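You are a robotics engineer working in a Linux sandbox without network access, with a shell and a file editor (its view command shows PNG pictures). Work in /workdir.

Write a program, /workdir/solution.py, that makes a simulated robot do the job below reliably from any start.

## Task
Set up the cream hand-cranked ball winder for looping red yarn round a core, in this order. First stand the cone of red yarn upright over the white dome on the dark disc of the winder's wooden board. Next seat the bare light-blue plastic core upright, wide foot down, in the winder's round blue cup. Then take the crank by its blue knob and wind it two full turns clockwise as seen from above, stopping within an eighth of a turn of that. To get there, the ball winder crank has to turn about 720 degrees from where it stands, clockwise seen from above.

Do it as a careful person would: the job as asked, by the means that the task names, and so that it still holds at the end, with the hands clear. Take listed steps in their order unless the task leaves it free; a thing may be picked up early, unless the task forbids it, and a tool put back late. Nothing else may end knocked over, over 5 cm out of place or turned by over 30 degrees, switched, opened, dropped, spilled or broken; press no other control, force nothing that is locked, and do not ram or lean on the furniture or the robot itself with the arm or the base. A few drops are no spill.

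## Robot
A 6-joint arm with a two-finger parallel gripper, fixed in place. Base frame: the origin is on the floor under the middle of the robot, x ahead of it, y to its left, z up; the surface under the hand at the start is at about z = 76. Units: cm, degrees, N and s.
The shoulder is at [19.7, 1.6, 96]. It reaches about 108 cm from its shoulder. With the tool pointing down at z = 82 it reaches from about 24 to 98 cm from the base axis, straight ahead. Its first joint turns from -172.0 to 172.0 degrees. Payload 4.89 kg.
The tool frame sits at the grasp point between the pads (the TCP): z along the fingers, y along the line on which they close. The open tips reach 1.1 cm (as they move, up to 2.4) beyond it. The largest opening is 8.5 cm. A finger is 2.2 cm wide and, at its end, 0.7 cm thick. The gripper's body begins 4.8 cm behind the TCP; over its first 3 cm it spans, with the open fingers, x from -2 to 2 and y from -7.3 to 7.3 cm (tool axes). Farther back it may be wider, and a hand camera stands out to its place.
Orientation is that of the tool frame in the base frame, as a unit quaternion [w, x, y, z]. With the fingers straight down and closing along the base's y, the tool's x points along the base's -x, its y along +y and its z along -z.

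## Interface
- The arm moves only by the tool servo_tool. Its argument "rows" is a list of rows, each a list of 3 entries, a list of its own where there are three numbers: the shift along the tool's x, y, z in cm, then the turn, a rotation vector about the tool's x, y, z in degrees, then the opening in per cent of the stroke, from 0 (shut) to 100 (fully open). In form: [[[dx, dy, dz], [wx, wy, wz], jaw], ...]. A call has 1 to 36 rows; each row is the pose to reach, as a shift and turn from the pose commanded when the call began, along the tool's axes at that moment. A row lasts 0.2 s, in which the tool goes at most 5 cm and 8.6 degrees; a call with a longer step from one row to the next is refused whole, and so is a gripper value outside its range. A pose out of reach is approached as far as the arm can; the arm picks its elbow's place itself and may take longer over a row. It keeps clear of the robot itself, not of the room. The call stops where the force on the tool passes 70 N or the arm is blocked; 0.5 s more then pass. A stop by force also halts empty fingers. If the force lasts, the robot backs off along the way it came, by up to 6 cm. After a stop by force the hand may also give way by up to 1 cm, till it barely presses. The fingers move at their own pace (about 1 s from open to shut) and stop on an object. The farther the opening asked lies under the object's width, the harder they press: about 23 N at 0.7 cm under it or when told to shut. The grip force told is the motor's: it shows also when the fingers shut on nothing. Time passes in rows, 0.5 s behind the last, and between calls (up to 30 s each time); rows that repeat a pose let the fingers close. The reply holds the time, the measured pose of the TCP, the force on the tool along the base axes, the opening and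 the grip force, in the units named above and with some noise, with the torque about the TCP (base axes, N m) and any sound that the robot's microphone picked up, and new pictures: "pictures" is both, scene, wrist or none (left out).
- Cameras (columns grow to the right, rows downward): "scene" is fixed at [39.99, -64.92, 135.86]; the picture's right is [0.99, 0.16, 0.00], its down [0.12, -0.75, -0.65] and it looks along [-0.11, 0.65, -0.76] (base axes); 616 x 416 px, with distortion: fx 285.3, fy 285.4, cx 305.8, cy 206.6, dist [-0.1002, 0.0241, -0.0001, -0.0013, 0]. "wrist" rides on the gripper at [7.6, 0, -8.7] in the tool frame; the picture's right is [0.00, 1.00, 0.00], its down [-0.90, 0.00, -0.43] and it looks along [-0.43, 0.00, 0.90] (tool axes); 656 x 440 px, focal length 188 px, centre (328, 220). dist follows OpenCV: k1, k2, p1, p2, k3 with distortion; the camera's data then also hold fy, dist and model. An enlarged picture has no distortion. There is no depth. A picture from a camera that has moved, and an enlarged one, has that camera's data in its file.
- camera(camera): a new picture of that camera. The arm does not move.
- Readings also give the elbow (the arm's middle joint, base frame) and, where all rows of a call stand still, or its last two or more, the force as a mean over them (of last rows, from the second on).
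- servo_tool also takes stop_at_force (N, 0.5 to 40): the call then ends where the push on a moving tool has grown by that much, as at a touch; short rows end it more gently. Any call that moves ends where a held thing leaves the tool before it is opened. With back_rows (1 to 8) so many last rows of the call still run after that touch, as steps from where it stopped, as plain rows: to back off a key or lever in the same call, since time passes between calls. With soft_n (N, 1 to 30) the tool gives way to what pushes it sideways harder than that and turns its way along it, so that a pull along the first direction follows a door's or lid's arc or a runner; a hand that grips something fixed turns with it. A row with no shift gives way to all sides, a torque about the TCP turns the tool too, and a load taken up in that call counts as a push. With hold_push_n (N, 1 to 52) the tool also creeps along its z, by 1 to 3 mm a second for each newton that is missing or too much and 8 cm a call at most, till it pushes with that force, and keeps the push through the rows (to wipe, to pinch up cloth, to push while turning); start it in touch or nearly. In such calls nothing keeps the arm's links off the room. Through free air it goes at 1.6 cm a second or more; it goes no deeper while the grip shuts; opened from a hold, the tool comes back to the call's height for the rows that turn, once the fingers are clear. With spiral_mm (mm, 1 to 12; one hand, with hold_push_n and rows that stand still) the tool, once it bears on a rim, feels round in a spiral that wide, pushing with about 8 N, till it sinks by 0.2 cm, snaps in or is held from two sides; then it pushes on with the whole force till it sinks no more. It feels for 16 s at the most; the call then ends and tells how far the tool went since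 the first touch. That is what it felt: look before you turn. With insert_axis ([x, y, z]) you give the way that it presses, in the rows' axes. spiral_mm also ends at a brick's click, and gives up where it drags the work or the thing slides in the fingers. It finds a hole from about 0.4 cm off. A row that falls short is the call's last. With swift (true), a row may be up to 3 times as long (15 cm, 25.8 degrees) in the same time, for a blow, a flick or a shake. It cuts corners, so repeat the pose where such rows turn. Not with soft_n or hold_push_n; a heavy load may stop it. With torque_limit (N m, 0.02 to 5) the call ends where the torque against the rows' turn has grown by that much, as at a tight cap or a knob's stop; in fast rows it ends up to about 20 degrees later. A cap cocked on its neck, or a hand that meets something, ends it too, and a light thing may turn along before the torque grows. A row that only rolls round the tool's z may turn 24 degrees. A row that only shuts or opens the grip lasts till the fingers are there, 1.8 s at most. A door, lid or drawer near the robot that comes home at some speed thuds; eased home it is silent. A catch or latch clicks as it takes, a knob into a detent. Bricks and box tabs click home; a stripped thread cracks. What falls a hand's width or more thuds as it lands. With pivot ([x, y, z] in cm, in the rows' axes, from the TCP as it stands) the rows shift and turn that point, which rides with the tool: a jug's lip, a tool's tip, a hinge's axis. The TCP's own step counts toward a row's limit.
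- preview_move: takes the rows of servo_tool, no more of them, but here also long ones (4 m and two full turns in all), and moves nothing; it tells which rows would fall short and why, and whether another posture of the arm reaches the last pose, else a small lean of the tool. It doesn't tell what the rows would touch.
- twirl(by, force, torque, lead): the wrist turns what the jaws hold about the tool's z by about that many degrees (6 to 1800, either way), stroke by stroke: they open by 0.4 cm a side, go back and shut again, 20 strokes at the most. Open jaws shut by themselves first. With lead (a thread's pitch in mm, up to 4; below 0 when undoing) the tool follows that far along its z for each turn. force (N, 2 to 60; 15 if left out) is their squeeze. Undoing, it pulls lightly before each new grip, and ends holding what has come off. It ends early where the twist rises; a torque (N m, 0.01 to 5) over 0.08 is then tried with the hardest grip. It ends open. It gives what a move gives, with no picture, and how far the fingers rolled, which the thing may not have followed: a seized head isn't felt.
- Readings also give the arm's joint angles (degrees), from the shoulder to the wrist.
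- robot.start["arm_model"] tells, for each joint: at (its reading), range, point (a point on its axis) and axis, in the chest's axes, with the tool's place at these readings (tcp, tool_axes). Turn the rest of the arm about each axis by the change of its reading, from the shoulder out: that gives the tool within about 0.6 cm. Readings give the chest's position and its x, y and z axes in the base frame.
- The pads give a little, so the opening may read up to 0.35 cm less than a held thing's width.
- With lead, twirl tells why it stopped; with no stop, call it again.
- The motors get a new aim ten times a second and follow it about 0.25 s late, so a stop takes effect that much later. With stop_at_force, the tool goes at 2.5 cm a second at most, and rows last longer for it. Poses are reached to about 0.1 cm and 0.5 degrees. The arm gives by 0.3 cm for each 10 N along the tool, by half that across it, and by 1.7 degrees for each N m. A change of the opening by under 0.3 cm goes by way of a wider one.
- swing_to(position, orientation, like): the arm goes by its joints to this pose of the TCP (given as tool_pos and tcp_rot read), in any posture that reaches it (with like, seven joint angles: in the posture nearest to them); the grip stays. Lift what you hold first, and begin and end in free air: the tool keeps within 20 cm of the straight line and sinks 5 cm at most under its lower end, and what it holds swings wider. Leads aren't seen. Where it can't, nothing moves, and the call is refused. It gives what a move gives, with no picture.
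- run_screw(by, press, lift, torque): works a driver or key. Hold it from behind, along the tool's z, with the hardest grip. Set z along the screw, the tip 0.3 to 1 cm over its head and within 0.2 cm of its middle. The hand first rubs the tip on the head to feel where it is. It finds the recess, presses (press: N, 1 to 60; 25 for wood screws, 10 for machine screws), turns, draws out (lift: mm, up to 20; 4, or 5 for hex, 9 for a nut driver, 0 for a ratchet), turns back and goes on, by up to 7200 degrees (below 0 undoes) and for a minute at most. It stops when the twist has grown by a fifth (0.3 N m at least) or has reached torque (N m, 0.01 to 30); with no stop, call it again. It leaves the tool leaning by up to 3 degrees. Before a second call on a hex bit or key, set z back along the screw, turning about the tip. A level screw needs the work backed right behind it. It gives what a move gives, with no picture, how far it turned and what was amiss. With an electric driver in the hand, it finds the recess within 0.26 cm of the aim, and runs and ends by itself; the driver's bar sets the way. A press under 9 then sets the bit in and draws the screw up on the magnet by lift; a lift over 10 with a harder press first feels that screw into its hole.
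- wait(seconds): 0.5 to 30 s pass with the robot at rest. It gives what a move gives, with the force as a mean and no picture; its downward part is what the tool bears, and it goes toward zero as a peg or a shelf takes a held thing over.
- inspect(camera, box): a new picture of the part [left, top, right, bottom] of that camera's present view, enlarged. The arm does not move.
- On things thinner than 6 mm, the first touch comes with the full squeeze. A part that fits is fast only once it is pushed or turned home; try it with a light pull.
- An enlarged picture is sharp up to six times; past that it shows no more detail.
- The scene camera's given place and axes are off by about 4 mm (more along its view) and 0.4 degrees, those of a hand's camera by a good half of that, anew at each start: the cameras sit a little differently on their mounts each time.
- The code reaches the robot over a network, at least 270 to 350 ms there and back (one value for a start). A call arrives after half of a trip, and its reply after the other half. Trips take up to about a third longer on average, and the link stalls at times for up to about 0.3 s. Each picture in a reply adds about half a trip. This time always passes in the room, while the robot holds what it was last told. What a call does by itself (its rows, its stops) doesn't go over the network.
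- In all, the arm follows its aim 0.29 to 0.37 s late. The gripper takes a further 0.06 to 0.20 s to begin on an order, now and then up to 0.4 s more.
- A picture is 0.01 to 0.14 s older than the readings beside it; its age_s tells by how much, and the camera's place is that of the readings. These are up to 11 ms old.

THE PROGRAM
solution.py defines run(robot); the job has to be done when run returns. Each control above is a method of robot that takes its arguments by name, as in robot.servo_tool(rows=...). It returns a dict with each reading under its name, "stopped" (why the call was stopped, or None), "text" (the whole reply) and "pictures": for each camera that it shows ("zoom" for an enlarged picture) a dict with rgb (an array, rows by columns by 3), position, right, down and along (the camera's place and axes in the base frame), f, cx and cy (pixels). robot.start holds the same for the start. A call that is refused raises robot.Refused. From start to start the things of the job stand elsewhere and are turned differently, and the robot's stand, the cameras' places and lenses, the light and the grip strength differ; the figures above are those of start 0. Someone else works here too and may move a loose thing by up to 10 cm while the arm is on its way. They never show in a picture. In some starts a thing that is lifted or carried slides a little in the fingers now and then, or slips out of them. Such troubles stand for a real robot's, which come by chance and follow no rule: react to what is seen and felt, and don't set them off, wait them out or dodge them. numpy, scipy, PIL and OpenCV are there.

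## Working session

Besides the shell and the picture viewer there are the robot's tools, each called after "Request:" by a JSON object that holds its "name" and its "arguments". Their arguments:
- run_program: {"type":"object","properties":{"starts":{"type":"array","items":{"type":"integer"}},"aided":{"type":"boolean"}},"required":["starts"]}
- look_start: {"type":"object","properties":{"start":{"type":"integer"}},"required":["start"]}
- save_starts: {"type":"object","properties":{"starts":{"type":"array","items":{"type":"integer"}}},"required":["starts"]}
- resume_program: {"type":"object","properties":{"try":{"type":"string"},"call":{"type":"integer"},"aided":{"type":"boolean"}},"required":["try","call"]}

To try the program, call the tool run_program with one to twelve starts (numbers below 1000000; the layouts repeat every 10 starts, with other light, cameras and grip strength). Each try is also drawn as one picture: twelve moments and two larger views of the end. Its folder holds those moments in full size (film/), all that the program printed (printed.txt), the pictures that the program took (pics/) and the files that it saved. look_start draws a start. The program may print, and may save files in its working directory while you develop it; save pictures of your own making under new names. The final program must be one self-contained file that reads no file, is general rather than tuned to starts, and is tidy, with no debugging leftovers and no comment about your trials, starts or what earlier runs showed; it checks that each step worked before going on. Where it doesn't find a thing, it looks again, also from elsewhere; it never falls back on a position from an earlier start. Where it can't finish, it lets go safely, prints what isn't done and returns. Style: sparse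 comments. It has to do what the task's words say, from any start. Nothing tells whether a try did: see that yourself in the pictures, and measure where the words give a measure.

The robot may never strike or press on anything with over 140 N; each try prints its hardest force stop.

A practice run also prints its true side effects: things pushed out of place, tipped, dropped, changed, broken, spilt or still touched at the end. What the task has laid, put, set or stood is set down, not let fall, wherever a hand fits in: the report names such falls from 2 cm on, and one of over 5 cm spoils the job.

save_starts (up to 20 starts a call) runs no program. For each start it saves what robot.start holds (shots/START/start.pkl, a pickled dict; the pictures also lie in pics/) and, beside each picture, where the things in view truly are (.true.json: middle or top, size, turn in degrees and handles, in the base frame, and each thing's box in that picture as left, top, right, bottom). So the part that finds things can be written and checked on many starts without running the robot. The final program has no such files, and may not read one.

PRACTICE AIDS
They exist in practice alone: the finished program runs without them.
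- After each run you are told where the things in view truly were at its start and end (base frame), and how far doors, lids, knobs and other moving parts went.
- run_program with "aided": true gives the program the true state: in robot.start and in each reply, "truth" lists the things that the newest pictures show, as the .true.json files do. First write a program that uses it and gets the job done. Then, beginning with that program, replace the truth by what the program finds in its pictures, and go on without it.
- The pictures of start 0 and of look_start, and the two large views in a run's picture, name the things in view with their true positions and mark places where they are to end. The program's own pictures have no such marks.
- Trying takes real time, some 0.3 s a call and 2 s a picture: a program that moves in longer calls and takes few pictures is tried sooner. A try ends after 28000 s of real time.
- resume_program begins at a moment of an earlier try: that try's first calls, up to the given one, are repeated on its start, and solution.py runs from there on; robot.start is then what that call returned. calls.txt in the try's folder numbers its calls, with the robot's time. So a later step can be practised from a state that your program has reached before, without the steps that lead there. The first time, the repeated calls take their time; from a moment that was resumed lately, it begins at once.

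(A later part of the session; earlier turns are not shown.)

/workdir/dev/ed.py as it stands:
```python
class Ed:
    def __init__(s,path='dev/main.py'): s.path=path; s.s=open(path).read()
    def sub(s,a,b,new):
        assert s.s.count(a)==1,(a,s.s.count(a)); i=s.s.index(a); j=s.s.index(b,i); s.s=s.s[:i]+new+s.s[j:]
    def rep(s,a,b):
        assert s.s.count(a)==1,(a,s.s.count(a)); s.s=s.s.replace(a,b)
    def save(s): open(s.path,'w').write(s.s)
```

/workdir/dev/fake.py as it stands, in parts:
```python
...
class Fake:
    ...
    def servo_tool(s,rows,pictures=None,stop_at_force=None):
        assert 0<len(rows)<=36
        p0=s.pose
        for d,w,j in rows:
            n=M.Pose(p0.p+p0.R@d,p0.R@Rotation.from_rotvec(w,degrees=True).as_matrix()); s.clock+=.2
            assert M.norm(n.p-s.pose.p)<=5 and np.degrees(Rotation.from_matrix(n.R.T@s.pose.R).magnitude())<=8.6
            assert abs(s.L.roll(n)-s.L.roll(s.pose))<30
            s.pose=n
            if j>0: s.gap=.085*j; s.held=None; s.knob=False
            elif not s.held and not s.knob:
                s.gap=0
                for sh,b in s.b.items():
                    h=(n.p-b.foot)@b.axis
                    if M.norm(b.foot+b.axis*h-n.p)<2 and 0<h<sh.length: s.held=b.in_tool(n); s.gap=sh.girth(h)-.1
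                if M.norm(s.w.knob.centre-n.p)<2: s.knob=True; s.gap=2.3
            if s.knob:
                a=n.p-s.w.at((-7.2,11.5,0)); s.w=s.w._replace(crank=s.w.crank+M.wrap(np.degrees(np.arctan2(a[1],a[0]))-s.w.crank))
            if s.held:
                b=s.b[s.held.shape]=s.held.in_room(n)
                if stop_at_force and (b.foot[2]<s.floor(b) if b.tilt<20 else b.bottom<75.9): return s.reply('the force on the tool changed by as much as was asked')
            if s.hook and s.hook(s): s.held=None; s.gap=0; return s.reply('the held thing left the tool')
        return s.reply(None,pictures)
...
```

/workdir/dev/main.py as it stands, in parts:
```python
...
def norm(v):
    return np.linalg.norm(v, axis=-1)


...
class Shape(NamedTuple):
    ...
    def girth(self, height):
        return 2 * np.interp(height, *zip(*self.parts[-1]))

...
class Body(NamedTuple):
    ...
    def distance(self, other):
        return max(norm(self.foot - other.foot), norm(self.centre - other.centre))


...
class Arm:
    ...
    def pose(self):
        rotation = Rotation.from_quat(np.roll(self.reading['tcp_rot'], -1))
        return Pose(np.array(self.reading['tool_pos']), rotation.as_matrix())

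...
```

View /tmp/a.png

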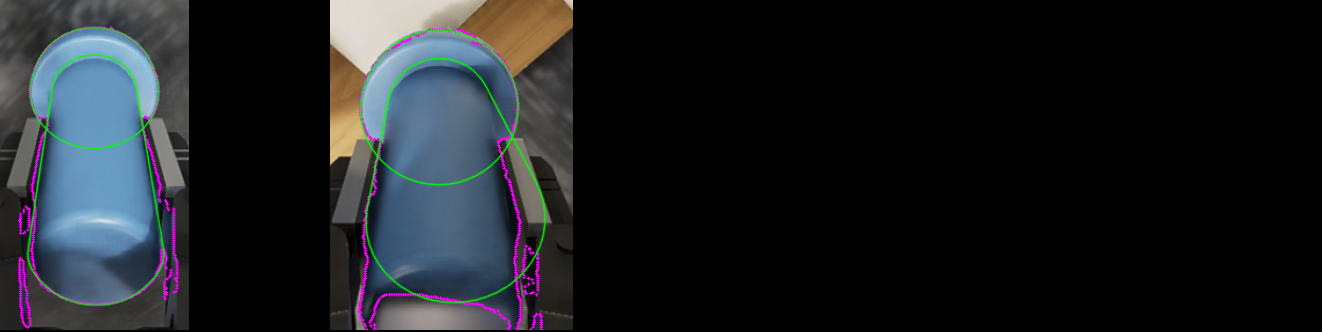

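```bash
cd /workdir; python - <<'E'
import sys; sys.path.insert(0,'dev')
from ed import Ed
e=Ed()
e.rep('''        surprise = 0.2 * body.distance(expected) + 2 * norm(body.axis - expected.axis)
''','''        off_pads = norm(np.cross(pose.p - body.foot, body.axis))
        surprise = 0.2 * body.distance(expected) + 2 * norm(body.axis - expected.axis) + off_pads ** 2
''')
e.rep('''        if abs(arm.gap + 0.1 - shape.girth((hold.p - body.foot) @ body.axis)) > 0.6:''','''        if abs(arm.gap / shape.girth((hold.p - body.foot) @ body.axis) - 1) > 0.16:''')
e.save()
E
export OMP_NUM_THREADS=1; python dev/t21.py; f(){ grep -E 'INJECT|^load|PRINT|release|parked|picked|^hold|^recheck|^   call' runs/018_start$1/log.txt | sed -E 's/\[0\.[0-9, .]+\] (gap|cpu)/\1/; s/stopped in row [0-9]+: |; the commanded[^[]*| cpu [0-9.]+//g; s/the force on the tool changed by as much as was asked/TOUCH/' | cut -c1-170; };  echo == 41; f 41 | tail -n +22 | head -48;
```

```text
red cone 216 median [ 0.04 -0.   -0.06  0.25  0.03  0.57  0.97] p50abs [0.08 0.06 0.16 0.69 0.36 0.57 0.97] p90 [0.27 0.12 0.32 1.89 4.7  0.8  0.99]
core 183 median [ 0.03 -0.02 -0.05  0.37 -0.12  0.73  0.98] p50abs [0.09 0.06 0.08 0.75 0.32 0.73 0.98] p90 [0.18 0.13 0.21 3.06 1.96 1.07 0.99]
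12 009_start13 91 core [ 0.71 -0.03 -0.75] dt -6 sc 0.99 cross -0 grip 6.5 
13 009_start13 95 core [ 0.65 -0.03 -0.75] dt -3 sc 0.99 cross -0 grip 6.6 
94 012_start36 48 red cone [0.77 0.08 0.62] dt 6 sc 0.83 cross -3 grip 16.4 
141 014_start38 207 core [-0.12  0.16 -0.04] dt -6 sc 0.99 cross -2 grip 6.9 
142 014_start38 210 core [-0.13  0.14 -0.  ] dt -6 sc 0.99 cross -2 grip 7.0 
143 014_start38 219 core [-0.45  0.09  0.74] dt 3 sc 0.99 cross 0 grip 7.9 
166 015_start31 96 core [ 0.01 -0.33  0.17] dt 9 sc 0.93 cross -4 grip 6.6 
175 015_start39 49 red cone [0.58 0.14 0.06] dt -1 sc 0.99 cross 0 grip 14.8 
176 015_start39 53 red cone [ 0.55 -0.09  0.1 ] dt -1 sc 0.99 cross 0 grip 14.7 
223 016_start25 53 red cone [ 0.42 -0.01  0.08] dt 3 sc 0.99 cross -0 grip 14.7 
224 016_start25 56 red cone [ 0.51 -0.09  0.02] dt -4 sc 0.99 cross -0 grip 14.8 
227 016_start25 122 core [ 0.25  0.22 -0.42] dt 6 sc 0.99 cross -3 grip 6.1 
228 016_start25 144 core [ 0.11 -0.12 -0.52] dt 8 sc 0.99 cross 2 grip 6.1 
236 016_start36 55 red cone [ 0.55 -0.17  0.23] dt 7 sc 0.92 cross -1 grip 15.6 
249 017_start25 118 core [ 0.15 -0.11 -0.37] dt -6 sc 0.98 cross -1 grip 4.2 
250 017_start25 140 core [ 0.09 -0.17 -0.47] dt -7 sc 0.98 cross -1 grip 4.0 
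251 017_start25 162 core [ 0.05 -0.07 -0.41] dt -7 sc 0.98 cross -1 grip 4.2 
300 017_start31 39 red cone [0.41 0.02 0.39] dt -3 sc 0.95 cross -2 grip 17.8 
307 017_start32 30 red cone [ 0.13 -0.04  0.82] dt -1 sc 0.83 cross 0 grip 14.3 
390 018_start42 131 core [ 0.06  0.05 -0.21] dt 5 sc 0.99 cross 1 grip 4.3 
== 41
   call 84 t 240.9 TOUCH[] [57.33, -49.31, 92.84] gap 6.34
release call 84 foot [57.64, -48.98, 77.84] F [0.3, 1.9, 0.5] t 240.9
hold [84.1, -24.4, 82.4] az=-45 lean=0
recheck call 96 core c=[84.0, -24.3, 80.7] tilt=0.0 ERR=[0.06, 0.08, 0.02] truetilt=0
recheck call 100 core c=[84.0, -24.3, 80.7] tilt=0.0 ERR=[0.11, 0.05, 0.02] truetilt=0
picked call 101 gap 3.55 21.7 held [-0.01, -0.0, 6.5] [0.006, 0.0, -1.0]
load call 104 [0.11, -0.16, 6.34] [0.009, 0.001, -1.0] core c=[84.1, -24.3, 83.4] tilt=0.2 ERR=[0.17, -0.02, 0.16] truetilt=0 gap 3.55
load call 108 [-0.23, -0.01, 6.47] [-0.008, 0.003, -1.0] core c=[47.3, -40.4, 87.5] tilt=1.3 ERR=[0.21, 0.14, -0.01] truetilt=0 gap 3.55
INJECT core carry 2 row 9 of 12 foot [45.7, -48.4, 85.9]
   call 112 t 311.5 TOUCH[] [45.0, -51.11, 91.6] [-0.1, -0.2, 1.6] gap 3.43
   call 114 t 316.4 the held thing left the tool[] [42.09, -59.13, 88.91] [0.7, -0.2, -1.1] gap 0.0
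PRINT Trying again: the core slipped out.
hold [48.5, -59.7, 81.5] az=48 lean=59
recheck call 127 core c=[50.5, -57.4, 81.1] tilt=83.3 ERR=[0.14, -0.02, 0.21] truetilt=84
PRINT Trying again: the core is not gripped properly.
hold [49.2, -59.5, 79.0] az=47 lean=55
recheck call 144 core c=[51.2, -57.4, 79.4] tilt=110.5 ERR=[0.16, -0.07, 0.57] truetilt=107
   call 148 t 424.7 TOUCH[] [49.13, -59.6, 79.35] [0.3, -1.9, -1.3] gap 6.42
hold [49.2, -59.5, 78.9] az=61 lean=56
recheck call 151 core c=[51.2, -57.4, 79.4] tilt=110.5 ERR=[0.16, -0.07, 0.57] truetilt=107
   call 154 t 438.9 TOUCH[] [48.84, -59.77, 79.45] [0.2, -1.3, 0.7] gap 6.42
hold [49.2, -59.5, 79.2] az=-130 lean=34
recheck call 158 core c=[51.2, -57.4, 79.4] tilt=110.5 ERR=[0.16, -0.07, 0.57] truetilt=107
   call 162 t 463.1 TOUCH[] [49.19, -59.56, 79.61] [0.2, -1.4, 0.6] gap 6.4
hold [49.2, -59.5, 79.1] az=-140 lean=45
recheck call 165 core c=[51.2, -57.4, 79.4] tilt=110.5 ERR=[0.16, -0.07, 0.57] truetilt=107
picked call 170 gap 3.45 21.8 held [-6.74, -0.0, 3.53] [0.927, -0.0, -0.374]
load call 173 [-6.28, -0.18, 4.53] [0.898, 0.016, -0.439] core c=[50.7, -57.9, 81.1] tilt=106.3 ERR=[0.21, 0.15, -0.15] truetilt=107 gap 3.45
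   call 174 t 495.0 the held thing left the tool[] [43.84, -59.94, 89.28] [0.8, 1.1, -0.6] gap 0.0
PRINT Trying again: the core slipped out.
hold [44.5, -60.0, 82.4] az=-135 lean=8
recheck call 186 core c=[44.6, -60.1, 80.7] tilt=0.0 ERR=[0.23, 0.02, 0.02] truetilt=0
recheck call 190 core c=[44.6, -60.1, 80.7] tilt=0.0 ERR=[0.18, 0.02, 0.02] truetilt=0
picked call 191 gap 3.52 21.9 held [0.86, 0.0, 6.3] [-0.135, -0.0, -0.991]
load call 194 [0.74, -0.06, 6.33] [0.157, 0.021, -0.987] core c=[43.6, -61.0, 83.0] tilt=16.9 ERR=[-0.81, -0.71, -0.27] truetilt=0 gap 3.52
load call 197 [0.69, -0.42, 9.06] [0.199, 0.07, -0.977] core c=[44.1, -59.4, 81.8] tilt=3.6 ERR=[0.09, 0.04, -0.04] truetilt=4 gap 2.84
load call 200 [0.69, -0.44, 9.06] [0.204, 0.067, -0.977] core c=[45.2, -59.9, 83.4] tilt=0.3 ERR=[0.15, 0.04, 0.03] truetilt=0 gap 2.84
   call 201 t 569.3 the held thing left the tool[] [43.32, -54.28, 94.42] [0.4, 0.2, -0.1] gap 0.01
PRINT Trying again: the core slipped out.
hold [43.8, -44.9, 83.5] az=-78 lean=5
recheck call 222 core c=[43.7, -44.7, 83.4] tilt=115.2 ERR=[0.11, 0.05, 0.01] truetilt=116
picked call 226 gap 3.55 21.6 held [3.72, -0.0, -2.34] [-0.869, 0.0, 0.496]
load call 229 [3.71, -0.19, -2.31] [-0.872, 0.025, 0.49] core c=[43.8, -44.7, 86.0] tilt=114.9 ERR=[0.17, 0.03, 0.07] truetilt=116 gap 3.55
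PRINT Trying again: the core needs another grip.
   call 231 t 664.2 TOUCH[] [48.31, -24.54, 78.68] [-0.1, 0.2, 0.8] gap 3.55
release call 231 foot [48.39, -28.82, 79.57] F [-0.1, 0.2, 0.8] t 664.2
parked core c=[48.4, -24.1, 78.8] tilt=99.2 ERR=[0.09, -0.04, 0.61] truetilt=98
hold [48.6, -22.4, 78.7] az=-91 lean=43
```

```bash
cd /workdir; python - <<'E'
import sys; sys.path.insert(0,'dev')
from ed import Ed
e=Ed()
e.rep('''        off_pads = norm(np.cross(pose.p - body.foot, body.axis))
        surprise = 0.2 * body.distance(expected) + 2 * norm(body.axis - expected.axis) + off_pads ** 2
''','''        off_pads = max(norm(np.cross(pose.p - body.foot, body.axis)) - 0.7, 0)
        surprise = 0.2 * body.distance(expected) + 2 * norm(body.axis - expected.axis) + 3 * off_pads
''')
e.rep("shape.length - 0.7 or","shape.length - 1 or")
e.save()
E
export OMP_NUM_THREADS=1; python dev/t21.py; cat dev/main.py dev/wrap.py > solution.py
```

```text
red cone 216 median [ 0.05 -0.   -0.07  0.3   0.03  0.53  0.98] p50abs [0.08 0.06 0.17 0.77 0.33 0.53 0.98] p90 [0.25 0.12 0.32 1.85 4.69 0.74 0.99]
core 183 median [ 0.07 -0.01 -0.08  0.39 -0.08  0.68  0.98] p50abs [0.1  0.06 0.1  0.82 0.32 0.68 0.98] p90 [0.2  0.13 0.23 3.23 1.93 1.   0.99]
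12 009_start13 91 core [ 0.42 -0.   -0.4 ] dt -3 sc 0.99 cross 0 grip 6.8 
13 009_start13 95 core [ 0.49 -0.03 -0.55] dt -5 sc 1.00 cross -0 grip 6.8 
94 012_start36 48 red cone [0.77 0.08 0.62] dt 6 sc 0.83 cross -3 grip 16.4 
141 014_start38 207 core [-0.12  0.16 -0.04] dt -6 sc 0.99 cross -2 grip 6.9 
142 014_start38 210 core [-0.13  0.14 -0.  ] dt -6 sc 0.99 cross -2 grip 7.0 
143 014_start38 219 core [-0.45  0.09  0.74] dt 3 sc 0.99 cross 0 grip 7.9 
166 015_start31 96 core [ 0.01 -0.33  0.17] dt 9 sc 0.93 cross -4 grip 6.6 
175 015_start39 49 red cone [0.58 0.14 0.06] dt -1 sc 0.99 cross 0 grip 14.8 
176 015_start39 53 red cone [ 0.55 -0.09  0.1 ] dt -1 sc 0.99 cross 0 grip 14.7 
223 016_start25 53 red cone [ 0.43 -0.01  0.08] dt 3 sc 0.99 cross -0 grip 14.7 
224 016_start25 56 red cone [ 0.54 -0.09  0.03] dt -4 sc 0.99 cross -0 grip 14.8 
227 016_start25 122 core [ 0.25  0.22 -0.42] dt 6 sc 0.99 cross -3 grip 6.1 
228 016_start25 144 core [ 0.13 -0.06 -0.7 ] dt 11 sc 0.99 cross 1 grip 6.0 
236 016_start36 55 red cone [ 0.55 -0.17  0.23] dt 7 sc 0.92 cross -1 grip 15.6 
249 017_start25 118 core [ 0.15 -0.11 -0.36] dt -6 sc 0.98 cross -1 grip 4.2 
251 017_start25 162 core [ 0.05 -0.07 -0.41] dt -7 sc 0.98 cross -1 grip 4.2 
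253 017_start25 175 core [ 0.11 -0.07 -0.31] dt 6 sc 0.96 cross 2 grip 4.7 
307 017_start32 30 red cone [ 0.13 -0.04  0.82] dt -1 sc 0.83 cross 0 grip 14.3 
390 018_start42 131 core [ 0.06  0.05 -0.21] dt 5 sc 0.99 cross 1 grip 4.3 
```

```bash
cd /workdir; cp dev/main.py solution.py; cp dev/main.py dev/main_v4.py
```

```text
(no output)
```

Request:
{"name": "run_program", "arguments": {"starts": [102,103,104,105,106,107,108,109,110,111]}}

```text
start 102: the program ran to its end; ended at 375 s after 131 calls; force stops 0; side effects: none; picture: runs/019_start102/film.png
truly, at the start (base frame, cm): small yarn cone middle [37.3, -25.3, 84.7], turned -176.0 degrees; ball winder cone seat top [66.1, -22.3, 77.8], turned 135.0 degrees; ball winder core middle [84.3, -24.0, 80.7], turned 128.0 degrees; ball winder chuck top [56.0, -15.0, 81.4], turned 135.0 degrees; ball winder crank middle [61.5, 0.7, 82.3], turned to 0.0 degrees (shut 0.0, open 360.0); small yarn cone middle [49.3, -30.9, 84.7], turned 135.0 degrees; spool winder guide arm middle [54.4, -52.3, 89.0], turned to 0.0 degrees (shut 0.0, open 75.0); ball winder guide arm middle [45.9, -9.2, 86.8], turned to 0.0 degrees (shut 0.0, open 75.0); spool winder plug middle [10.2, -53.7, 82.8], turned 135.0 degrees; desk lamp plug middle [17.0, -60.5, 82.8], turned 135.0 degrees; spool winder cord middle [28.6, -56.1, 76.6]; ball winder chuck middle [56.0, -15.0, 81.1], turned to 0.0 degrees (shut 0.0, open 360.0)
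truly, at the end (base frame, cm): small yarn cone middle [66.0, -22.3, 86.5], turned -131.0 degrees; ball winder core middle [56.0, -14.8, 86.1], turned 140.0 degrees; ball winder chuck top [56.0, -15.0, 81.4], turned 135.0 degrees; ball winder crank middle [61.5, 0.7, 82.3], turned to 720.0 degrees (shut 0.0, open 360.0); ball winder guide arm middle [45.9, -9.2, 86.8], turned to 0.0 degrees (shut 0.0, open 75.0); ball winder chuck middle [56.0, -15.0, 81.1], turned to 2880.1 degrees (shut 0.0, open 360.0); small yarn cone middle [49.3, -30.9, 84.7], turned 135.0 degrees; spool winder guide arm middle [54.4, -52.3, 89.0], turned to 0.0 degrees (shut 0.0, open 75.0)
truly, parts that move: ball winder crank turns from 0 (shut) to 360 (open) degrees: 0 at the start, -2.3 to 720 on the way, 720 at the end; spool winder guide arm turns from 0 (shut) to 75 (open) degrees: 0 at the start, 0 to 0 on the way, 0 at the end; ball winder guide arm turns from 0 (shut) to 75 (open) degrees: 0 at the start, 0 to 0 on the way, 0 at the end; ball winder chuck turns from 0 (shut) to 360 (open) degrees: 0 at the start, -9.1 to 2880.1 on the way, 2880.1 at the end; spool winder run key slides from 0 (shut) to 2 (open) mm: -0 at the start, -0 to -0 on the way, -0 at the end; counter zero key slides from 0 (shut) to 2 (open) mm: -0 at the start, -0 to -0 on the way, -0 at the end; spool winder chuck turns from 0 (shut) to 360 (open) degrees: -0 at the start, -0 to -0 on the way, -0 at the end
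Done: the crank has turned 720 degrees.

start 103: the program ran to its end; ended at 443 s after 157 calls; force stops 0; side effects: none; picture: runs/019_start103/film.png
truly, at the start (base frame, cm): small yarn cone middle [38.5, -32.2, 84.7], turned -35.0 degrees; ball winder cone seat top [66.1, -29.3, 77.8], turned 135.0 degrees; ball winder core middle [82.2, -28.4, 80.7], turned -149.0 degrees; ball winder chuck top [56.0, -22.1, 81.4], turned 135.0 degrees; ball winder crank middle [61.5, -6.4, 82.3], turned to 0.0 degrees (shut 0.0, open 360.0); ball winder guide arm middle [45.9, -16.3, 86.8], turned to 0.0 degrees (shut 0.0, open 75.0); small yarn cone middle [57.3, -46.0, 84.7], turned 135.0 degrees; spool winder guide arm middle [54.4, -59.4, 89.0], turned to 0.0 degrees (shut 0.0, open 75.0); ball winder chuck middle [56.0, -22.1, 81.1], turned to 0.0 degrees (shut 0.0, open 360.0); spool winder plug middle [10.2, -60.8, 82.8], turned 135.0 degrees; spool winder cord middle [28.6, -63.2, 76.6]; desk lamp plug middle [17.0, -67.6, 82.8], turned 135.0 degrees
truly, at the end (base frame, cm): small yarn cone middle [65.9, -29.3, 86.5], turned 10.0 degrees; ball winder core middle [56.0, -22.1, 86.1], turned -141.0 degrees; ball winder chuck top [56.0, -22.1, 81.4], turned 135.0 degrees; ball winder crank middle [61.4, -6.2, 82.3], turned to 716.4 degrees (shut 0.0, open 360.0); ball winder guide arm middle [45.9, -16.3, 86.8], turned to 0.0 degrees (shut 0.0, open 75.0); ball winder chuck middle [56.0, -22.1, 81.1], turned to 2865.8 degrees (shut 0.0, open 360.0); small yarn cone middle [57.3, -46.0, 84.7], turned 135.0 degrees; spool winder guide arm middle [54.4, -59.4, 89.0], turned to 0.0 degrees (shut 0.0, open 75.0)
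truly, parts that move: ball winder crank turns from 0 (shut) to 360 (open) degrees: 0 at the start, -1.9 to 716.4 on the way, 716.4 at the end; ball winder guide arm turns from 0 (shut) to 75 (open) degrees: 0 at the start, 0 to 0 on the way, 0 at the end; spool winder guide arm turns from 0 (shut) to 75 (open) degrees: 0 at the start, 0 to 0 on the way, 0 at the end; ball winder chuck turns from 0 (shut) to 360 (open) degrees: 0 at the start, -7.8 to 2865.8 on the way, 2865.8 at the end; spool winder run key slides from 0 (shut) to 2 (open) mm: -0 at the start, -0 to -0 on the way, -0 at the end; counter zero key slides from 0 (shut) to 2 (open) mm: -0 at the start, -0 to -0 on the way, -0 at the end; spool winder chuck turns from 0 (shut) to 360 (open) degrees: -0 at the start, -0 to -0 on the way, -0 at the end; desk lamp switch slides from 0 (shut) to 2 (open) mm: -0 at the start, -0 to -0 on the way, -0 at the end
Trying again: the core slipped out.
Done: the crank has turned 716 degrees.

start 104: the program ran to its end; ended at 494 s after 167 calls; force stops 0; side effects: none; picture: runs/019_start104/film.png
truly, at the start (base frame, cm): small yarn cone middle [45.0, -44.3, 84.7], turned -133.0 degrees; ball winder cone seat top [66.1, -29.3, 77.8], turned 135.0 degrees; ball winder core middle [73.5, -47.4, 80.7], turned 114.0 degrees; ball winder chuck top [56.0, -22.1, 81.4], turned 135.0 degrees; ball winder crank middle [61.5, -6.4, 82.3], turned to 0.0 degrees (shut 0.0, open 360.0); ball winder guide arm middle [45.9, -16.3, 86.8], turned to 0.0 degrees (shut 0.0, open 75.0); ball winder chuck middle [56.0, -22.1, 81.1], turned to 0.0 degrees (shut 0.0, open 360.0); small yarn cone middle [57.3, -46.0, 84.7], turned 135.0 degrees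; spool winder guide arm middle [54.4, -59.4, 89.0], turned to 0.0 degrees (shut 0.0, open 75.0)
truly, at the end (base frame, cm): small yarn cone middle [65.9, -29.4, 86.5], turned -88.0 degrees; ball winder cone seat top [66.1, -29.3, 77.8], turned 135.0 degrees; ball winder core middle [55.9, -22.1, 86.1], turned 154.0 degrees; ball winder chuck top [56.0, -22.1, 81.4], turned 135.0 degrees; ball winder crank middle [61.4, -6.3, 82.3], turned to 718.1 degrees (shut 0.0, open 360.0); ball winder guide arm middle [45.9, -16.3, 86.8], turned to 0.0 degrees (shut 0.0, open 75.0); ball winder chuck middle [56.0, -22.1, 81.1], turned to 2872.3 degrees (shut 0.0, open 360.0); small yarn cone middle [57.3, -46.0, 84.7], turned 135.0 degrees; spool winder guide arm middle [54.4, -59.4, 89.0], turned to 0.0 degrees (shut 0.0, open 75.0)
truly, parts that move: ball winder crank turns from 0 (shut) to 360 (open) degrees: 0 at the start, -0.2 to 718.1 on the way, 718.1 at the end; ball winder guide arm turns from 0 (shut) to 75 (open) degrees: 0 at the start, 0 to 0 on the way, 0 at the end; ball winder chuck turns from 0 (shut) to 360 (open) degrees: 0 at the start, -0.9 to 2872.3 on the way, 2872.3 at the end; spool winder guide arm turns from 0 (shut) to 75 (open) degrees: 0 at the start, 0 to 0 on the way, 0 at the end; spool winder run key slides from 0 (shut) to 2 (open) mm: -0 at the start, -0 to -0 on the way, -0 at the end; counter zero key slides from 0 (shut) to 2 (open) mm: -0 at the start, -0 to -0 on the way, -0 at the end; spool winder chuck turns from 0 (shut) to 360 (open) degrees: -0 at the start, -0 to -0 on the way, -0 at the end; desk lamp switch slides from 0 (shut) to 2 (open) mm: -0 at the start, -0 to -0 on the way, -0 at the end
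Trying again: the core slipped out.
Trying again: the core needs another grip.
Done: the crank has turned 719 degrees.

start 105: the program ran to its end; ended at 365 s after 129 calls; force stops 0; side effects: none; picture: runs/019_start105/film.png
truly, at the start (base frame, cm): small yarn cone middle [40.3, -36.5, 84.7], turned 16.0 degrees; ball winder cone seat top [66.1, -29.3, 77.8], turned 135.0 degrees; ball winder core middle [87.5, -40.3, 80.7], turned 32.0 degrees; ball winder chuck top [56.0, -22.1, 81.4], turned 135.0 degrees; ball winder crank middle [61.5, -6.4, 82.3], turned to 0.0 degrees (shut 0.0, open 360.0); ball winder guide arm middle [45.9, -16.3, 86.8], turned to 0.0 degrees (shut 0.0, open 75.0)
truly, at the end (base frame, cm): small yarn cone middle [66.1, -29.2, 86.5], turned 60.0 degrees; ball winder core middle [56.2, -22.1, 86.1], turned 43.0 degrees; ball winder chuck top [56.0, -22.1, 81.4], turned 135.0 degrees; ball winder crank middle [61.5, -6.3, 82.3], turned to 719.6 degrees (shut 0.0, open 360.0); ball winder guide arm middle [45.9, -16.3, 86.8], turned to 0.0 degrees (shut 0.0, open 75.0); ball winder chuck middle [56.0, -22.1, 81.1], turned to 2878.3 degrees (shut 0.0, open 360.0); small yarn cone middle [55.9, -44.5, 84.7], turned 135.0 degrees; spool winder guide arm middle [54.4, -59.4, 89.0], turned to 0.0 degrees (shut 0.0, open 75.0)
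truly, parts that move: ball winder crank turns from 0 (shut) to 360 (open) degrees: 0 at the start, -1.1 to 719.6 on the way, 719.6 at the end; ball winder guide arm turns from 0 (shut) to 75 (open) degrees: 0 at the start, 0 to 0 on the way, 0 at the end; ball winder chuck turns from 0 (shut) to 360 (open) degrees: 0 at the start, -4.6 to 2878.3 on the way, 2878.3 at the end; spool winder guide arm turns from 0 (shut) to 75 (open) degrees: 0 at the start, 0 to 0 on the way, 0 at the end; spool winder run key slides from 0 (shut) to 2 (open) mm: -0 at the start, -0 to -0 on the way, -0 at the end; counter zero key slides from 0 (shut) to 2 (open) mm: -0 at the start, -0 to -0 on the way, -0 at the end; spool winder chuck turns from 0 (shut) to 360 (open) degrees: -0 at the start, -0 to -0 on the way, -0 at the end
Done: the crank has turned 719 degrees.

start 106: the program ran to its end; ended at 353 s after 119 calls; force stops 0; side effects: none; picture: runs/019_start106/film.png
truly, at the start (base frame, cm): small yarn cone middle [40.2, -30.9, 84.7], turned 57.0 degrees; ball winder cone seat top [69.7, -25.8, 77.8], turned 135.0 degrees; ball winder core middle [90.0, -14.9, 80.7], turned -67.0 degrees; ball winder chuck top [59.5, -18.5, 81.4], turned 135.0 degrees; ball winder crank middle [65.1, -2.8, 82.3], turned to 0.0 degrees (shut 0.0, open 360.0); ball winder guide arm middle [49.5, -12.7, 86.8], turned to 0.0 degrees (shut 0.0, open 75.0)
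truly, at the end (base frame, cm): small yarn cone middle [69.8, -25.8, 86.5], turned 87.0 degrees; ball winder core middle [59.5, -18.4, 86.1], turned -64.0 degrees; ball winder chuck top [59.5, -18.5, 81.4], turned 135.0 degrees; ball winder crank middle [65.1, -2.8, 82.3], turned to 720.3 degrees (shut 0.0, open 360.0); ball winder guide arm middle [49.5, -12.7, 86.8], turned to 0.0 degrees (shut 0.0, open 75.0); ball winder chuck middle [59.5, -18.5, 81.1], turned to 2881.1 degrees (shut 0.0, open 360.0); small yarn cone middle [52.9, -34.5, 84.7], turned 135.0 degrees; spool winder guide arm middle [58.0, -55.9, 89.0], turned to 0.0 degrees (shut 0.0, open 75.0)
truly, parts that move: ball winder crank turns from 0 (shut) to 360 (open) degrees: 0 at the start, -0.9 to 720.3 on the way, 720.3 at the end; ball winder guide arm turns from 0 (shut) to 75 (open) degrees: 0 at the start, 0 to 0 on the way, 0 at the end; ball winder chuck turns from 0 (shut) to 360 (open) degrees: 0 at the start, -3.4 to 2881.1 on the way, 2881.1 at the end; spool winder guide arm turns from 0 (shut) to 75 (open) degrees: 0 at the start, 0 to 0 on the way, 0 at the end; spool winder run key slides from 0 (shut) to 2 (open) mm: -0 at the start, -0 to -0 on the way, -0 at the end; counter zero key slides from 0 (shut) to 2 (open) mm: -0 at the start, -0 to -0 on the way, -0 at the end; spool winder chuck turns from 0 (shut) to 360 (open) degrees: -0 at the start, -0 to -0 on the way, -0 at the end
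Done: the crank has turned 720 degrees.

start 107: the program ran to its end; ended at 370 s after 121 calls; force stops 0; side effects: none; picture: runs/019_start107/film.png
truly, at the start (base frame, cm): small yarn cone middle [39.2, -33.0, 84.7], turned -58.0 degrees; ball winder cone seat top [69.6, -25.8, 77.8], turned 135.0 degrees; ball winder core middle [93.3, -30.5, 80.7], turned 93.0 degrees; ball winder chuck top [59.5, -18.5, 81.4], turned 135.0 degrees; ball winder crank middle [65.1, -2.8, 82.3], turned to 0.0 degrees (shut 0.0, open 360.0); ball winder guide arm middle [49.5, -12.7, 86.8], turned to 0.0 degrees (shut 0.0, open 75.0)
truly, at the end (base frame, cm): small yarn cone middle [69.5, -25.7, 86.5], turned -28.0 degrees; ball winder core middle [59.4, -18.7, 86.1], turned 104.0 degrees; ball winder chuck top [59.5, -18.5, 81.4], turned 135.0 degrees; ball winder crank middle [65.0, -2.8, 82.3], turned to 718.9 degrees (shut 0.0, open 360.0); ball winder guide arm middle [49.5, -12.7, 86.8], turned to 0.0 degrees (shut 0.0, open 75.0); ball winder chuck middle [59.5, -18.5, 81.1], turned to 2875.7 degrees (shut 0.0, open 360.0); small yarn cone middle [58.7, -40.3, 84.7], turned 135.0 degrees
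truly, parts that move: ball winder crank turns from 0 (shut) to 360 (open) degrees: 0 at the start, -0.4 to 718.9 on the way, 718.9 at the end; ball winder guide arm turns from 0 (shut) to 75 (open) degrees: 0 at the start, 0 to 0 on the way, 0 at the end; ball winder chuck turns from 0 (shut) to 360 (open) degrees: 0 at the start, -1.5 to 2875.7 on the way, 2875.7 at the end; spool winder run key slides from 0 (shut) to 2 (open) mm: -0 at the start, -0 to -0 on the way, -0 at the end; spool winder guide arm turns from 0 (shut) to 75 (open) degrees: 0 at the start, 0 to 0 on the way, 0 at the end; counter zero key slides from 0 (shut) to 2 (open) mm: -0 at the start, -0 to -0 on the way, -0 at the end; spool winder chuck turns from 0 (shut) to 360 (open) degrees: -0 at the start, -0 to -0 on the way, -0 at the end
Done: the crank has turned 720 degrees.

start 108: the program ran to its end; ended at 349 s after 114 calls; force stops 0; side effects: none; picture: runs/019_start108/film.png
truly, at the start (base frame, cm): small yarn cone middle [45.5, -34.7, 84.7], turned -133.0 degrees; ball winder cone seat top [69.6, -25.8, 77.8], turned 135.0 degrees; ball winder core middle [94.0, -43.0, 80.7], turned -100.0 degrees; ball winder chuck top [59.5, -18.5, 81.4], turned 135.0 degrees; ball winder crank middle [65.1, -2.8, 82.3], turned to 0.0 degrees (shut 0.0, open 360.0); small yarn cone middle [57.3, -38.9, 84.7], turned 135.0 degrees; spool winder guide arm middle [58.0, -55.9, 89.0], turned to 0.0 degrees (shut 0.0, open 75.0); ball winder guide arm middle [49.5, -12.7, 86.8], turned to 0.0 degrees (shut 0.0, open 75.0); ball winder chuck middle [59.5, -18.5, 81.1], turned to 0.0 degrees (shut 0.0, open 360.0); spool winder cord middle [32.1, -59.7, 76.6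]; spool winder run key middle [68.6, -54.4, 82.4], slid to -0.0 (shut 0.0, open 0.2); desk lamp plug middle [20.5, -64.1, 82.8], turned 135.0 degrees; spool winder plug middle [13.7, -57.3, 82.8], turned 135.0 degrees; spool winder chuck middle [63.6, -65.1, 83.5], turned to -0.0 degrees (shut 0.0, open 360.0); desk lamp cord middle [29.0, -67.2, 76.7]
truly, at the end (base frame, cm): small yarn cone middle [69.5, -25.6, 86.5], turned -103.0 degrees; ball winder core middle [59.6, -18.5, 86.1], turned -59.0 degrees; ball winder chuck top [59.5, -18.5, 81.4], turned 135.0 degrees; ball winder crank middle [65.0, -2.8, 82.3], turned to 719.5 degrees (shut 0.0, open 360.0); ball winder guide arm middle [49.5, -12.7, 86.8], turned to 0.0 degrees (shut 0.0, open 75.0); ball winder chuck middle [59.5, -18.5, 81.1], turned to 2877.9 degrees (shut 0.0, open 360.0); small yarn cone middle [57.3, -38.9, 84.7], turned 135.0 degrees; spool winder guide arm middle [58.0, -55.9, 89.0], turned to 0.0 degrees (shut 0.0, open 75.0)
truly, parts that move: ball winder crank turns from 0 (shut) to 360 (open) degrees: 0 at the start, -0.7 to 719.5 on the way, 719.5 at the end; spool winder guide arm turns from 0 (shut) to 75 (open) degrees: 0 at the start, 0 to 0 on the way, 0 at the end; ball winder guide arm turns from 0 (shut) to 75 (open) degrees: 0 at the start, 0 to 0 on the way, 0 at the end; ball winder chuck turns from 0 (shut) to 360 (open) degrees: 0 at the start, -2.8 to 2877.9 on the way, 2877.9 at the end; spool winder run key slides from 0 (shut) to 2 (open) mm: -0 at the start, -0 to -0 on the way, -0 at the end; spool winder chuck turns from 0 (shut) to 360 (open) degrees: -0 at the start, -0 to -0 on the way, -0 at the end; counter zero key slides from 0 (shut) to 2 (open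) mm: -0 at the start, -0 to -0 on the way, -0 at the end
Done: the crank has turned 719 degrees.

start 109: the program ran to its end; ended at 373 s after 122 calls; force stops 0; side effects: none; picture: runs/019_start109/film.png
truly, at the start (base frame, cm): small yarn cone middle [31.3, -31.9, 84.7], turned -145.0 degrees; ball winder cone seat top [69.6, -25.8, 77.8], turned 135.0 degrees; ball winder core middle [92.8, -32.5, 80.7], turned -120.0 degrees; ball winder chuck top [59.5, -18.5, 81.4], turned 135.0 degrees; ball winder crank middle [65.1, -2.8, 82.3], turned to 0.0 degrees (shut 0.0, open 360.0); small yarn cone middle [53.0, -34.6, 84.7], turned 135.0 degrees; ball winder guide arm middle [49.5, -12.7, 86.8], turned to 0.0 degrees (shut 0.0, open 75.0); ball winder chuck middle [59.5, -18.5, 81.1], turned to 0.0 degrees (shut 0.0, open 360.0); spool winder guide arm middle [58.0, -55.9, 89.0], turned to 0.0 degrees (shut 0.0, open 75.0); spool winder run key middle [68.6, -54.4, 82.4], slid to -0.0 (shut 0.0, open 0.2)
truly, at the end (base frame, cm): small yarn cone middle [69.8, -25.9, 86.5], turned -100.0 degrees; ball winder core middle [59.5, -18.6, 86.1], turned -105.0 degrees; ball winder chuck top [59.5, -18.5, 81.4], turned 135.0 degrees; ball winder crank middle [65.1, -2.8, 82.3], turned to 719.6 degrees (shut 0.0, open 360.0); ball winder guide arm middle [49.5, -12.7, 86.8], turned to 0.0 degrees (shut 0.0, open 75.0); ball winder chuck middle [59.5, -18.5, 81.1], turned to 2878.5 degrees (shut 0.0, open 360.0); small yarn cone middle [53.0, -34.6, 84.7], turned 135.0 degrees; spool winder guide arm middle [58.0, -55.9, 89.0], turned to 0.0 degrees (shut 0.0, open 75.0)
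truly, parts that move: ball winder crank turns from 0 (shut) to 360 (open) degrees: 0 at the start, -0.1 to 719.6 on the way, 719.6 at the end; ball winder guide arm turns from 0 (shut) to 75 (open) degrees: 0 at the start, 0 to 0 on the way, 0 at the end; ball winder chuck turns from 0 (shut) to 360 (open) degrees: 0 at the start, -0.4 to 2878.5 on the way, 2878.5 at the end; spool winder guide arm turns from 0 (shut) to 75 (open) degrees: 0 at the start, 0 to 0 on the way, 0 at the end; spool winder run key slides from 0 (shut) to 2 (open) mm: -0 at the start, -0 to -0 on the way, -0 at the end; counter zero key slides from 0 (shut) to 2 (open) mm: -0 at the start, -0 to -0 on the way, -0 at the end; spool winder chuck turns from 0 (shut) to 360 (open) degrees: -0 at the start, -0 to -0 on the way, -0 at the end
Done: the crank has turned 719 degrees.

start 110: the program ran to its end; ended at 413 s after 142 calls; force stops 0; side effects: none; picture: runs/019_start110/film.png
truly, at the start (base frame, cm): small yarn cone middle [38.2, -30.7, 84.7], turned -135.0 degrees; ball winder cone seat top [66.1, -29.3, 77.8], turned 135.0 degrees; ball winder core middle [88.9, -27.5, 80.7], turned 82.0 degrees; ball winder chuck top [56.0, -22.1, 81.4], turned 135.0 degrees; ball winder crank middle [61.5, -6.3, 82.3], turned to 0.0 degrees (shut 0.0, open 360.0); ball winder guide arm middle [45.9, -16.3, 86.8], turned to 0.0 degrees (shut 0.0, open 75.0); ball winder chuck middle [56.0, -22.1, 81.1], turned to 0.0 degrees (shut 0.0, open 360.0); small yarn cone middle [47.9, -36.6, 84.7], turned 135.0 degrees
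truly, at the end (base frame, cm): small yarn cone middle [65.9, -29.2, 86.5], turned -105.0 degrees; ball winder core middle [56.1, -22.1, 86.1], turned 53.0 degrees; ball winder chuck top [56.0, -22.1, 81.4], turned 135.0 degrees; ball winder crank middle [61.5, -6.3, 82.3], turned to 719.5 degrees (shut 0.0, open 360.0); ball winder guide arm middle [45.9, -16.3, 86.8], turned to 0.0 degrees (shut 0.0, open 75.0); ball winder chuck middle [56.0, -22.1, 81.1], turned to 2877.9 degrees (shut 0.0, open 360.0); small yarn cone middle [47.9, -36.6, 84.7], turned 135.0 degrees; spool winder guide arm middle [54.4, -59.4, 89.0], turned to 0.0 degrees (shut 0.0, open 75.0)
truly, parts that move: ball winder crank turns from 0 (shut) to 360 (open) degrees: 0 at the start, 0 to 719.5 on the way, 719.5 at the end; ball winder guide arm turns from 0 (shut) to 75 (open) degrees: 0 at the start, 0 to 0 on the way, 0 at the end; ball winder chuck turns from 0 (shut) to 360 (open) degrees: 0 at the start, 0 to 2877.9 on the way, 2877.9 at the end; spool winder guide arm turns from 0 (shut) to 75 (open) degrees: 0 at the start, 0 to 0 on the way, 0 at the end; spool winder run key slides from 0 (shut) to 2 (open) mm: -0 at the start, -0 to -0 on the way, -0 at the end; counter zero key slides from 0 (shut) to 2 (open) mm: -0 at the start, -0 to -0 on the way, -0 at the end; spool winder chuck turns from 0 (shut) to 360 (open) degrees: -0 at the start, -0 to -0 on the way, -0 at the end
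Trying again: the core slipped out.
Done: the crank has turned 719 degrees.

start 111: the program ran to its end; ended at 399 s after 135 calls; force stops 0; side effects: none; picture: runs/019_start111/film.png
truly, at the start (base frame, cm): small yarn cone middle [36.1, -77.2, 84.7], turned 2.0 degrees; ball winder cone seat top [57.5, -49.0, 77.8], turned 180.0 degrees; ball winder core middle [83.9, -24.4, 80.7], turned 117.0 degrees; ball winder chuck top [45.2, -51.0, 81.4], turned 180.0 degrees; ball winder crank middle [38.0, -36.0, 82.3], turned to 0.0 degrees (shut 0.0, open 360.0); ball winder guide arm middle [34.0, -54.0, 86.8], turned to 0.0 degrees (shut 0.0, open 75.0); ball winder chuck middle [45.2, -51.0, 81.1], turned to 0.0 degrees (shut 0.0, open 360.0)
truly, at the end (base frame, cm): small yarn cone middle [57.6, -49.0, 86.5], turned 77.0 degrees; ball winder core middle [45.3, -51.0, 86.1], turned -41.0 degrees; ball winder chuck top [45.2, -51.0, 81.4], turned 180.0 degrees; ball winder crank middle [38.1, -36.0, 82.3], turned to 722.5 degrees (shut 0.0, open 360.0); ball winder guide arm middle [34.0, -54.0, 86.8], turned to 0.0 degrees (shut 0.0, open 75.0); ball winder chuck middle [45.2, -51.0, 81.1], turned to 2889.8 degrees (shut 0.0, open 360.0); small yarn cone middle [55.0, -60.7, 84.8], turned 180.0 degrees
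truly, parts that move: ball winder crank turns from 0 (shut) to 360 (open) degrees: 0 at the start, -0.1 to 722.5 on the way, 722.5 at the end; ball winder guide arm turns from 0 (shut) to 75 (open) degrees: 0 at the start, 0 to 0 on the way, 0 at the end; ball winder chuck turns from 0 (shut) to 360 (open) degrees: 0 at the start, -0.5 to 2889.8 on the way, 2889.8 at the end; spool winder run key slides from 0 (shut) to 2 (open) mm: -0 at the start, -0 to -0 on the way, -0 at the end; spool winder guide arm turns from 0 (shut) to 75 (open) degrees: 0 at the start, 0 to 0 on the way, 0 at the end; counter zero key slides from 0 (shut) to 2 (open) mm: -0 at the start, -0 to -0 on the way, -0 at the end; spool winder chuck turns from 0 (shut) to 360 (open) degrees: -0 at the start, -0 to -0 on the way, -0 at the end
Done: the crank has turned 722 degrees.
```

View /workdir/runs/019_start104/film.png

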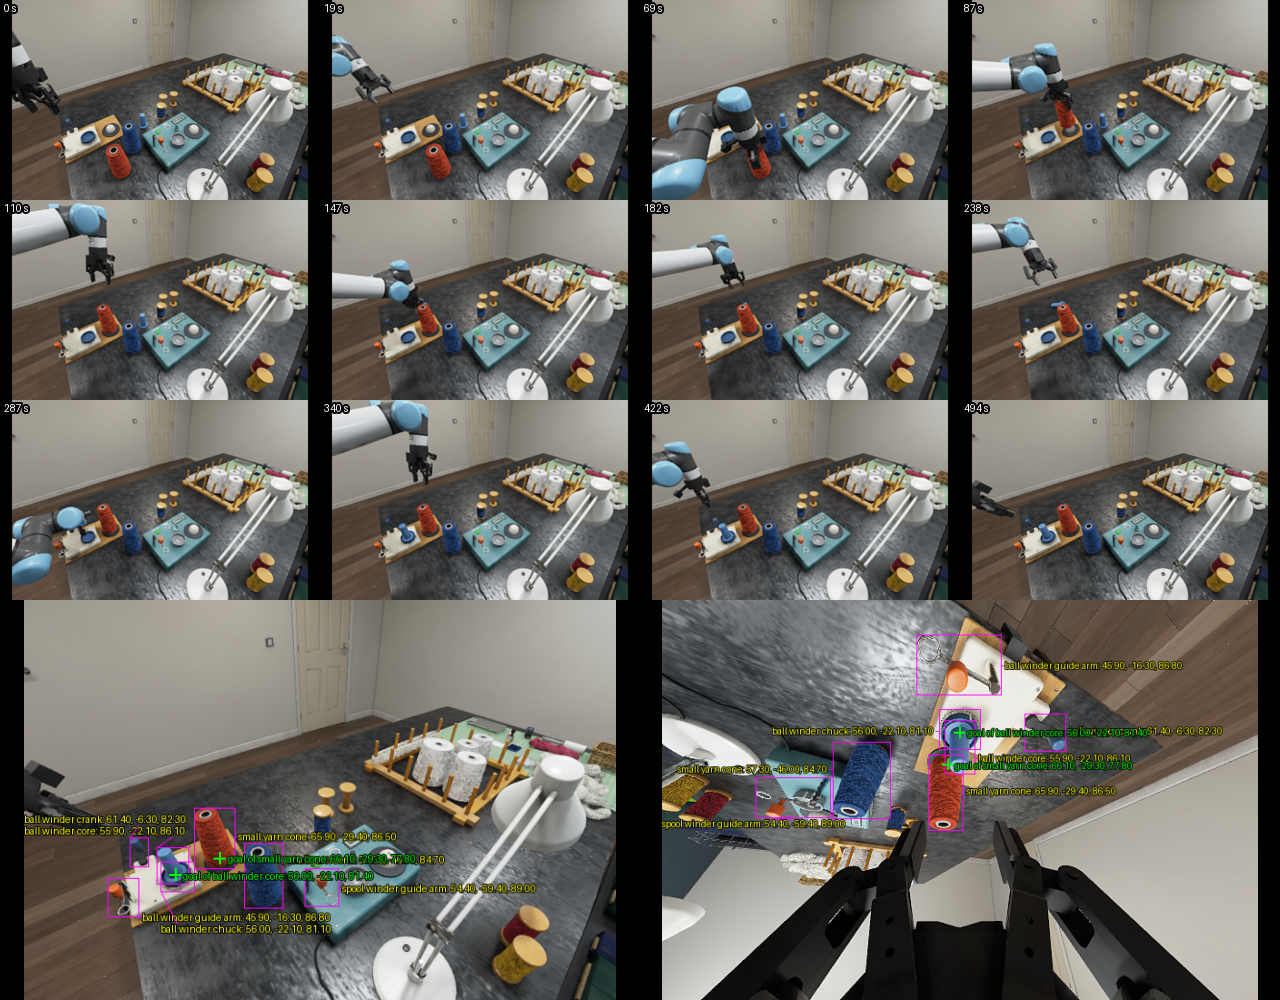

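```bash
cd /workdir; cat dev/fake.py
```

```text
"""Kinematic stand-in robot with a flat-colour renderer, to shake out code paths offline."""
import sys,pickle,time,os; sys.path.insert(0,'dev')
import numpy as np, cv2
from scipy.spatial.transform import Rotation
import main as M, truth
class Refused(Exception): pass
class Fake:
    Refused=Refused
    def __init__(s,n,hook=None):
        st=pickle.load(open(f'shots/{n}/start.pkl','rb')); t={}
        for k in range(n%10,40,10): truth.parse(truth.things(k),t)
        s.t=t; s.w=M.Winder(np.append(t['cup'][:2],76),t['yaw']-180,t['yaw']-90); s.c0=s.w.crank
        s.b={sh:M.Body(sh,np.append(t[k][:2],76)) for sh,k in ((M.RED_CONE,'red'),(M.BLUE_CONE,'blue'),(M.CORE,'core'))}
        s.pose=M.Pose(np.array(st['tool_pos']),Rotation.from_quat(np.roll(st['tcp_rot'],-1)).as_matrix()); s.gap=8.5; s.held=None; s.knob=False; s.clock=0; s.hook=hook
        s.L=M.Linkage(st); s.start=dict(st); s.start['pictures']=dict(st['pictures'],wrist=s.pic()); s.start['truth']=s.truth()
    def truth(s):
        T=[dict(name='ball winder chuck',top=s.w.core_seat,yaw=s.t['yaw']),dict(name='ball winder cone seat',top=s.w.cone_seat),dict(name='ball winder crank',handles=[s.w.knob.centre],now=s.c0-s.w.crank)]
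        for sh,b in s.b.items(): T.append(dict(name='ball winder core' if sh==M.CORE else 'small yarn cone',centre=b.centre,tilt=round(b.tilt),yaw=s.t['yaw']+(20 if sh==M.RED_CONE else 0)))
        return T
    def pic(s,box=None):
        R=s.pose.R; al=R@M.unit(np.array([-.43,0,.9])); p=dict(position=s.pose.p+R@[7.6,0,-8.7],right=R[:,1],down=np.cross(al,R[:,1]),along=al,f=188.,cx=328.,cy=220.)
        W,H=656,440
        if box:
            k=min(656/(box[2]-box[0]),440/(box[3]-box[1])); p.update(f=188*k,cx=(328-box[0])*k,cy=(220-box[1])*k); W,H=int((box[2]-box[0])*k),int((box[3]-box[1])*k)
        im=np.full((H,W,3),100,np.uint8); p['rgb']=im; sh=M.Shot(p); so=s.w.solids()
        blue=(85,115,160)
        items=[([so[0]],(215,185,125)),([so[5]],(90,90,90)),([so[6]],(235,232,225)),([so[1]],(235,232,225)),([so[2]],(235,232,225)),([so[4]],blue)]
        bs=sorted([s.w.knob,*s.b.values()],key=lambda b:-M.norm(b.centre-p['position']))
        items+=[(b.outline(),(200,70,40) if b.shape==M.RED_CONE else blue) for b in bs]
        for parts,col in items:
            for h in sh.hulls(parts): cv2.fillConvexPoly(im,h,col,cv2.LINE_8,3)
        im[sh.cover([s.pose.place(b) for b in M.finger_boxes(s.gap+.6)])]=25
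        return p
    def reply(s,stopped=None,pictures=None):
        r=dict(stopped=stopped,text='',clock=round(s.clock,1),tool_pos=s.pose.p.tolist(),tcp_rot=np.roll(Rotation.from_matrix(s.pose.R).as_quat(),1).tolist(),finger_gap=s.gap,grasp_force=0,wrist_force=[0,0,0],truth=s.truth())
        if pictures: r['pictures']={'wrist':s.pic()}
        return r
    def floor(s,b):
        for seat in (s.w.cone_seat,s.w.core_seat):
            if M.norm((b.foot-seat)[:2])<.5: return seat[2]
        return 76
    def servo_tool(s,rows,pictures=None,stop_at_force=None):
        assert 0<len(rows)<=36
        p0=s.pose
        for d,w,j in rows:
            n=M.Pose(p0.p+p0.R@d,p0.R@Rotation.from_rotvec(w,degrees=True).as_matrix()); s.clock+=.2
            assert M.norm(n.p-s.pose.p)<=5 and np.degrees(Rotation.from_matrix(n.R.T@s.pose.R).magnitude())<=8.6
            assert abs(s.L.roll(n)-s.L.roll(s.pose))<30
            s.pose=n
            if j>0: s.gap=.085*j; s.held=None; s.knob=False
            elif not s.held and not s.knob:
                s.gap=0
                for sh,b in s.b.items():
                    h=(n.p-b.foot)@b.axis
                    if M.norm(b.foot+b.axis*h-n.p)<2 and 0<h<sh.length: s.held=b.in_tool(n); s.gap=sh.girth(h)-.1
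                if M.norm(s.w.knob.centre-n.p)<2: s.knob=True; s.gap=2.3
            if s.knob:
                a=n.p-s.w.at((-7.2,11.5,0)); s.w=s.w._replace(crank=s.w.crank+M.wrap(np.degrees(np.arctan2(a[1],a[0]))-s.w.crank))
            if s.held:
                b=s.b[s.held.shape]=s.held.in_room(n)
                if stop_at_force and (b.foot[2]<s.floor(b) if b.tilt<20 else b.bottom<75.9): return s.reply('the force on the tool changed by as much as was asked')
            if s.hook and s.hook(s): s.held=None; s.gap=0; return s.reply('the held thing left the tool')
        return s.reply(None,pictures)
    def inspect(s,camera,box): return dict(s.reply(),pictures={'zoom':s.pic(box)})
    def wait(s,seconds): return s.reply()
def lying(shape,xy,az):
    r0,r1=(4.29,3.1) if shape.length>12 else (2.88,1.6)
    ax=M.unit(M.heading(az)-M.UP*(r0-r1)/(15 if shape.length>12 else 8.2)); b=M.Body(shape,np.append(xy,0)-ax*shape.length/2,ax)
    return b.moved(M.UP*(76-np.vstack(b.outline())[:,2].min()))
def go(n,hook=None):
    g={}; src=open('dev/main.py').read()+open('dev/wrap.py').read().replace("'log.txt'","'/tmp/log.txt'").replace("'shots.pkl'","'/tmp/shots.pkl'")
    exec(compile(src,'sol','exec'),g); f=Fake(n,hook); t=time.time(); g['run'](f)
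    print(n,'cone',np.round(f.b[M.RED_CONE].foot-f.w.cone_seat,2),'core',np.round(f.b[M.CORE].foot-f.w.core_seat,2),'crank',round(f.c0-f.w.crank),'clock',round(f.clock),'cpu',round(time.time()-t))
if __name__=='__main__':
    for n in sys.argv[1:]: go(int(n))
```

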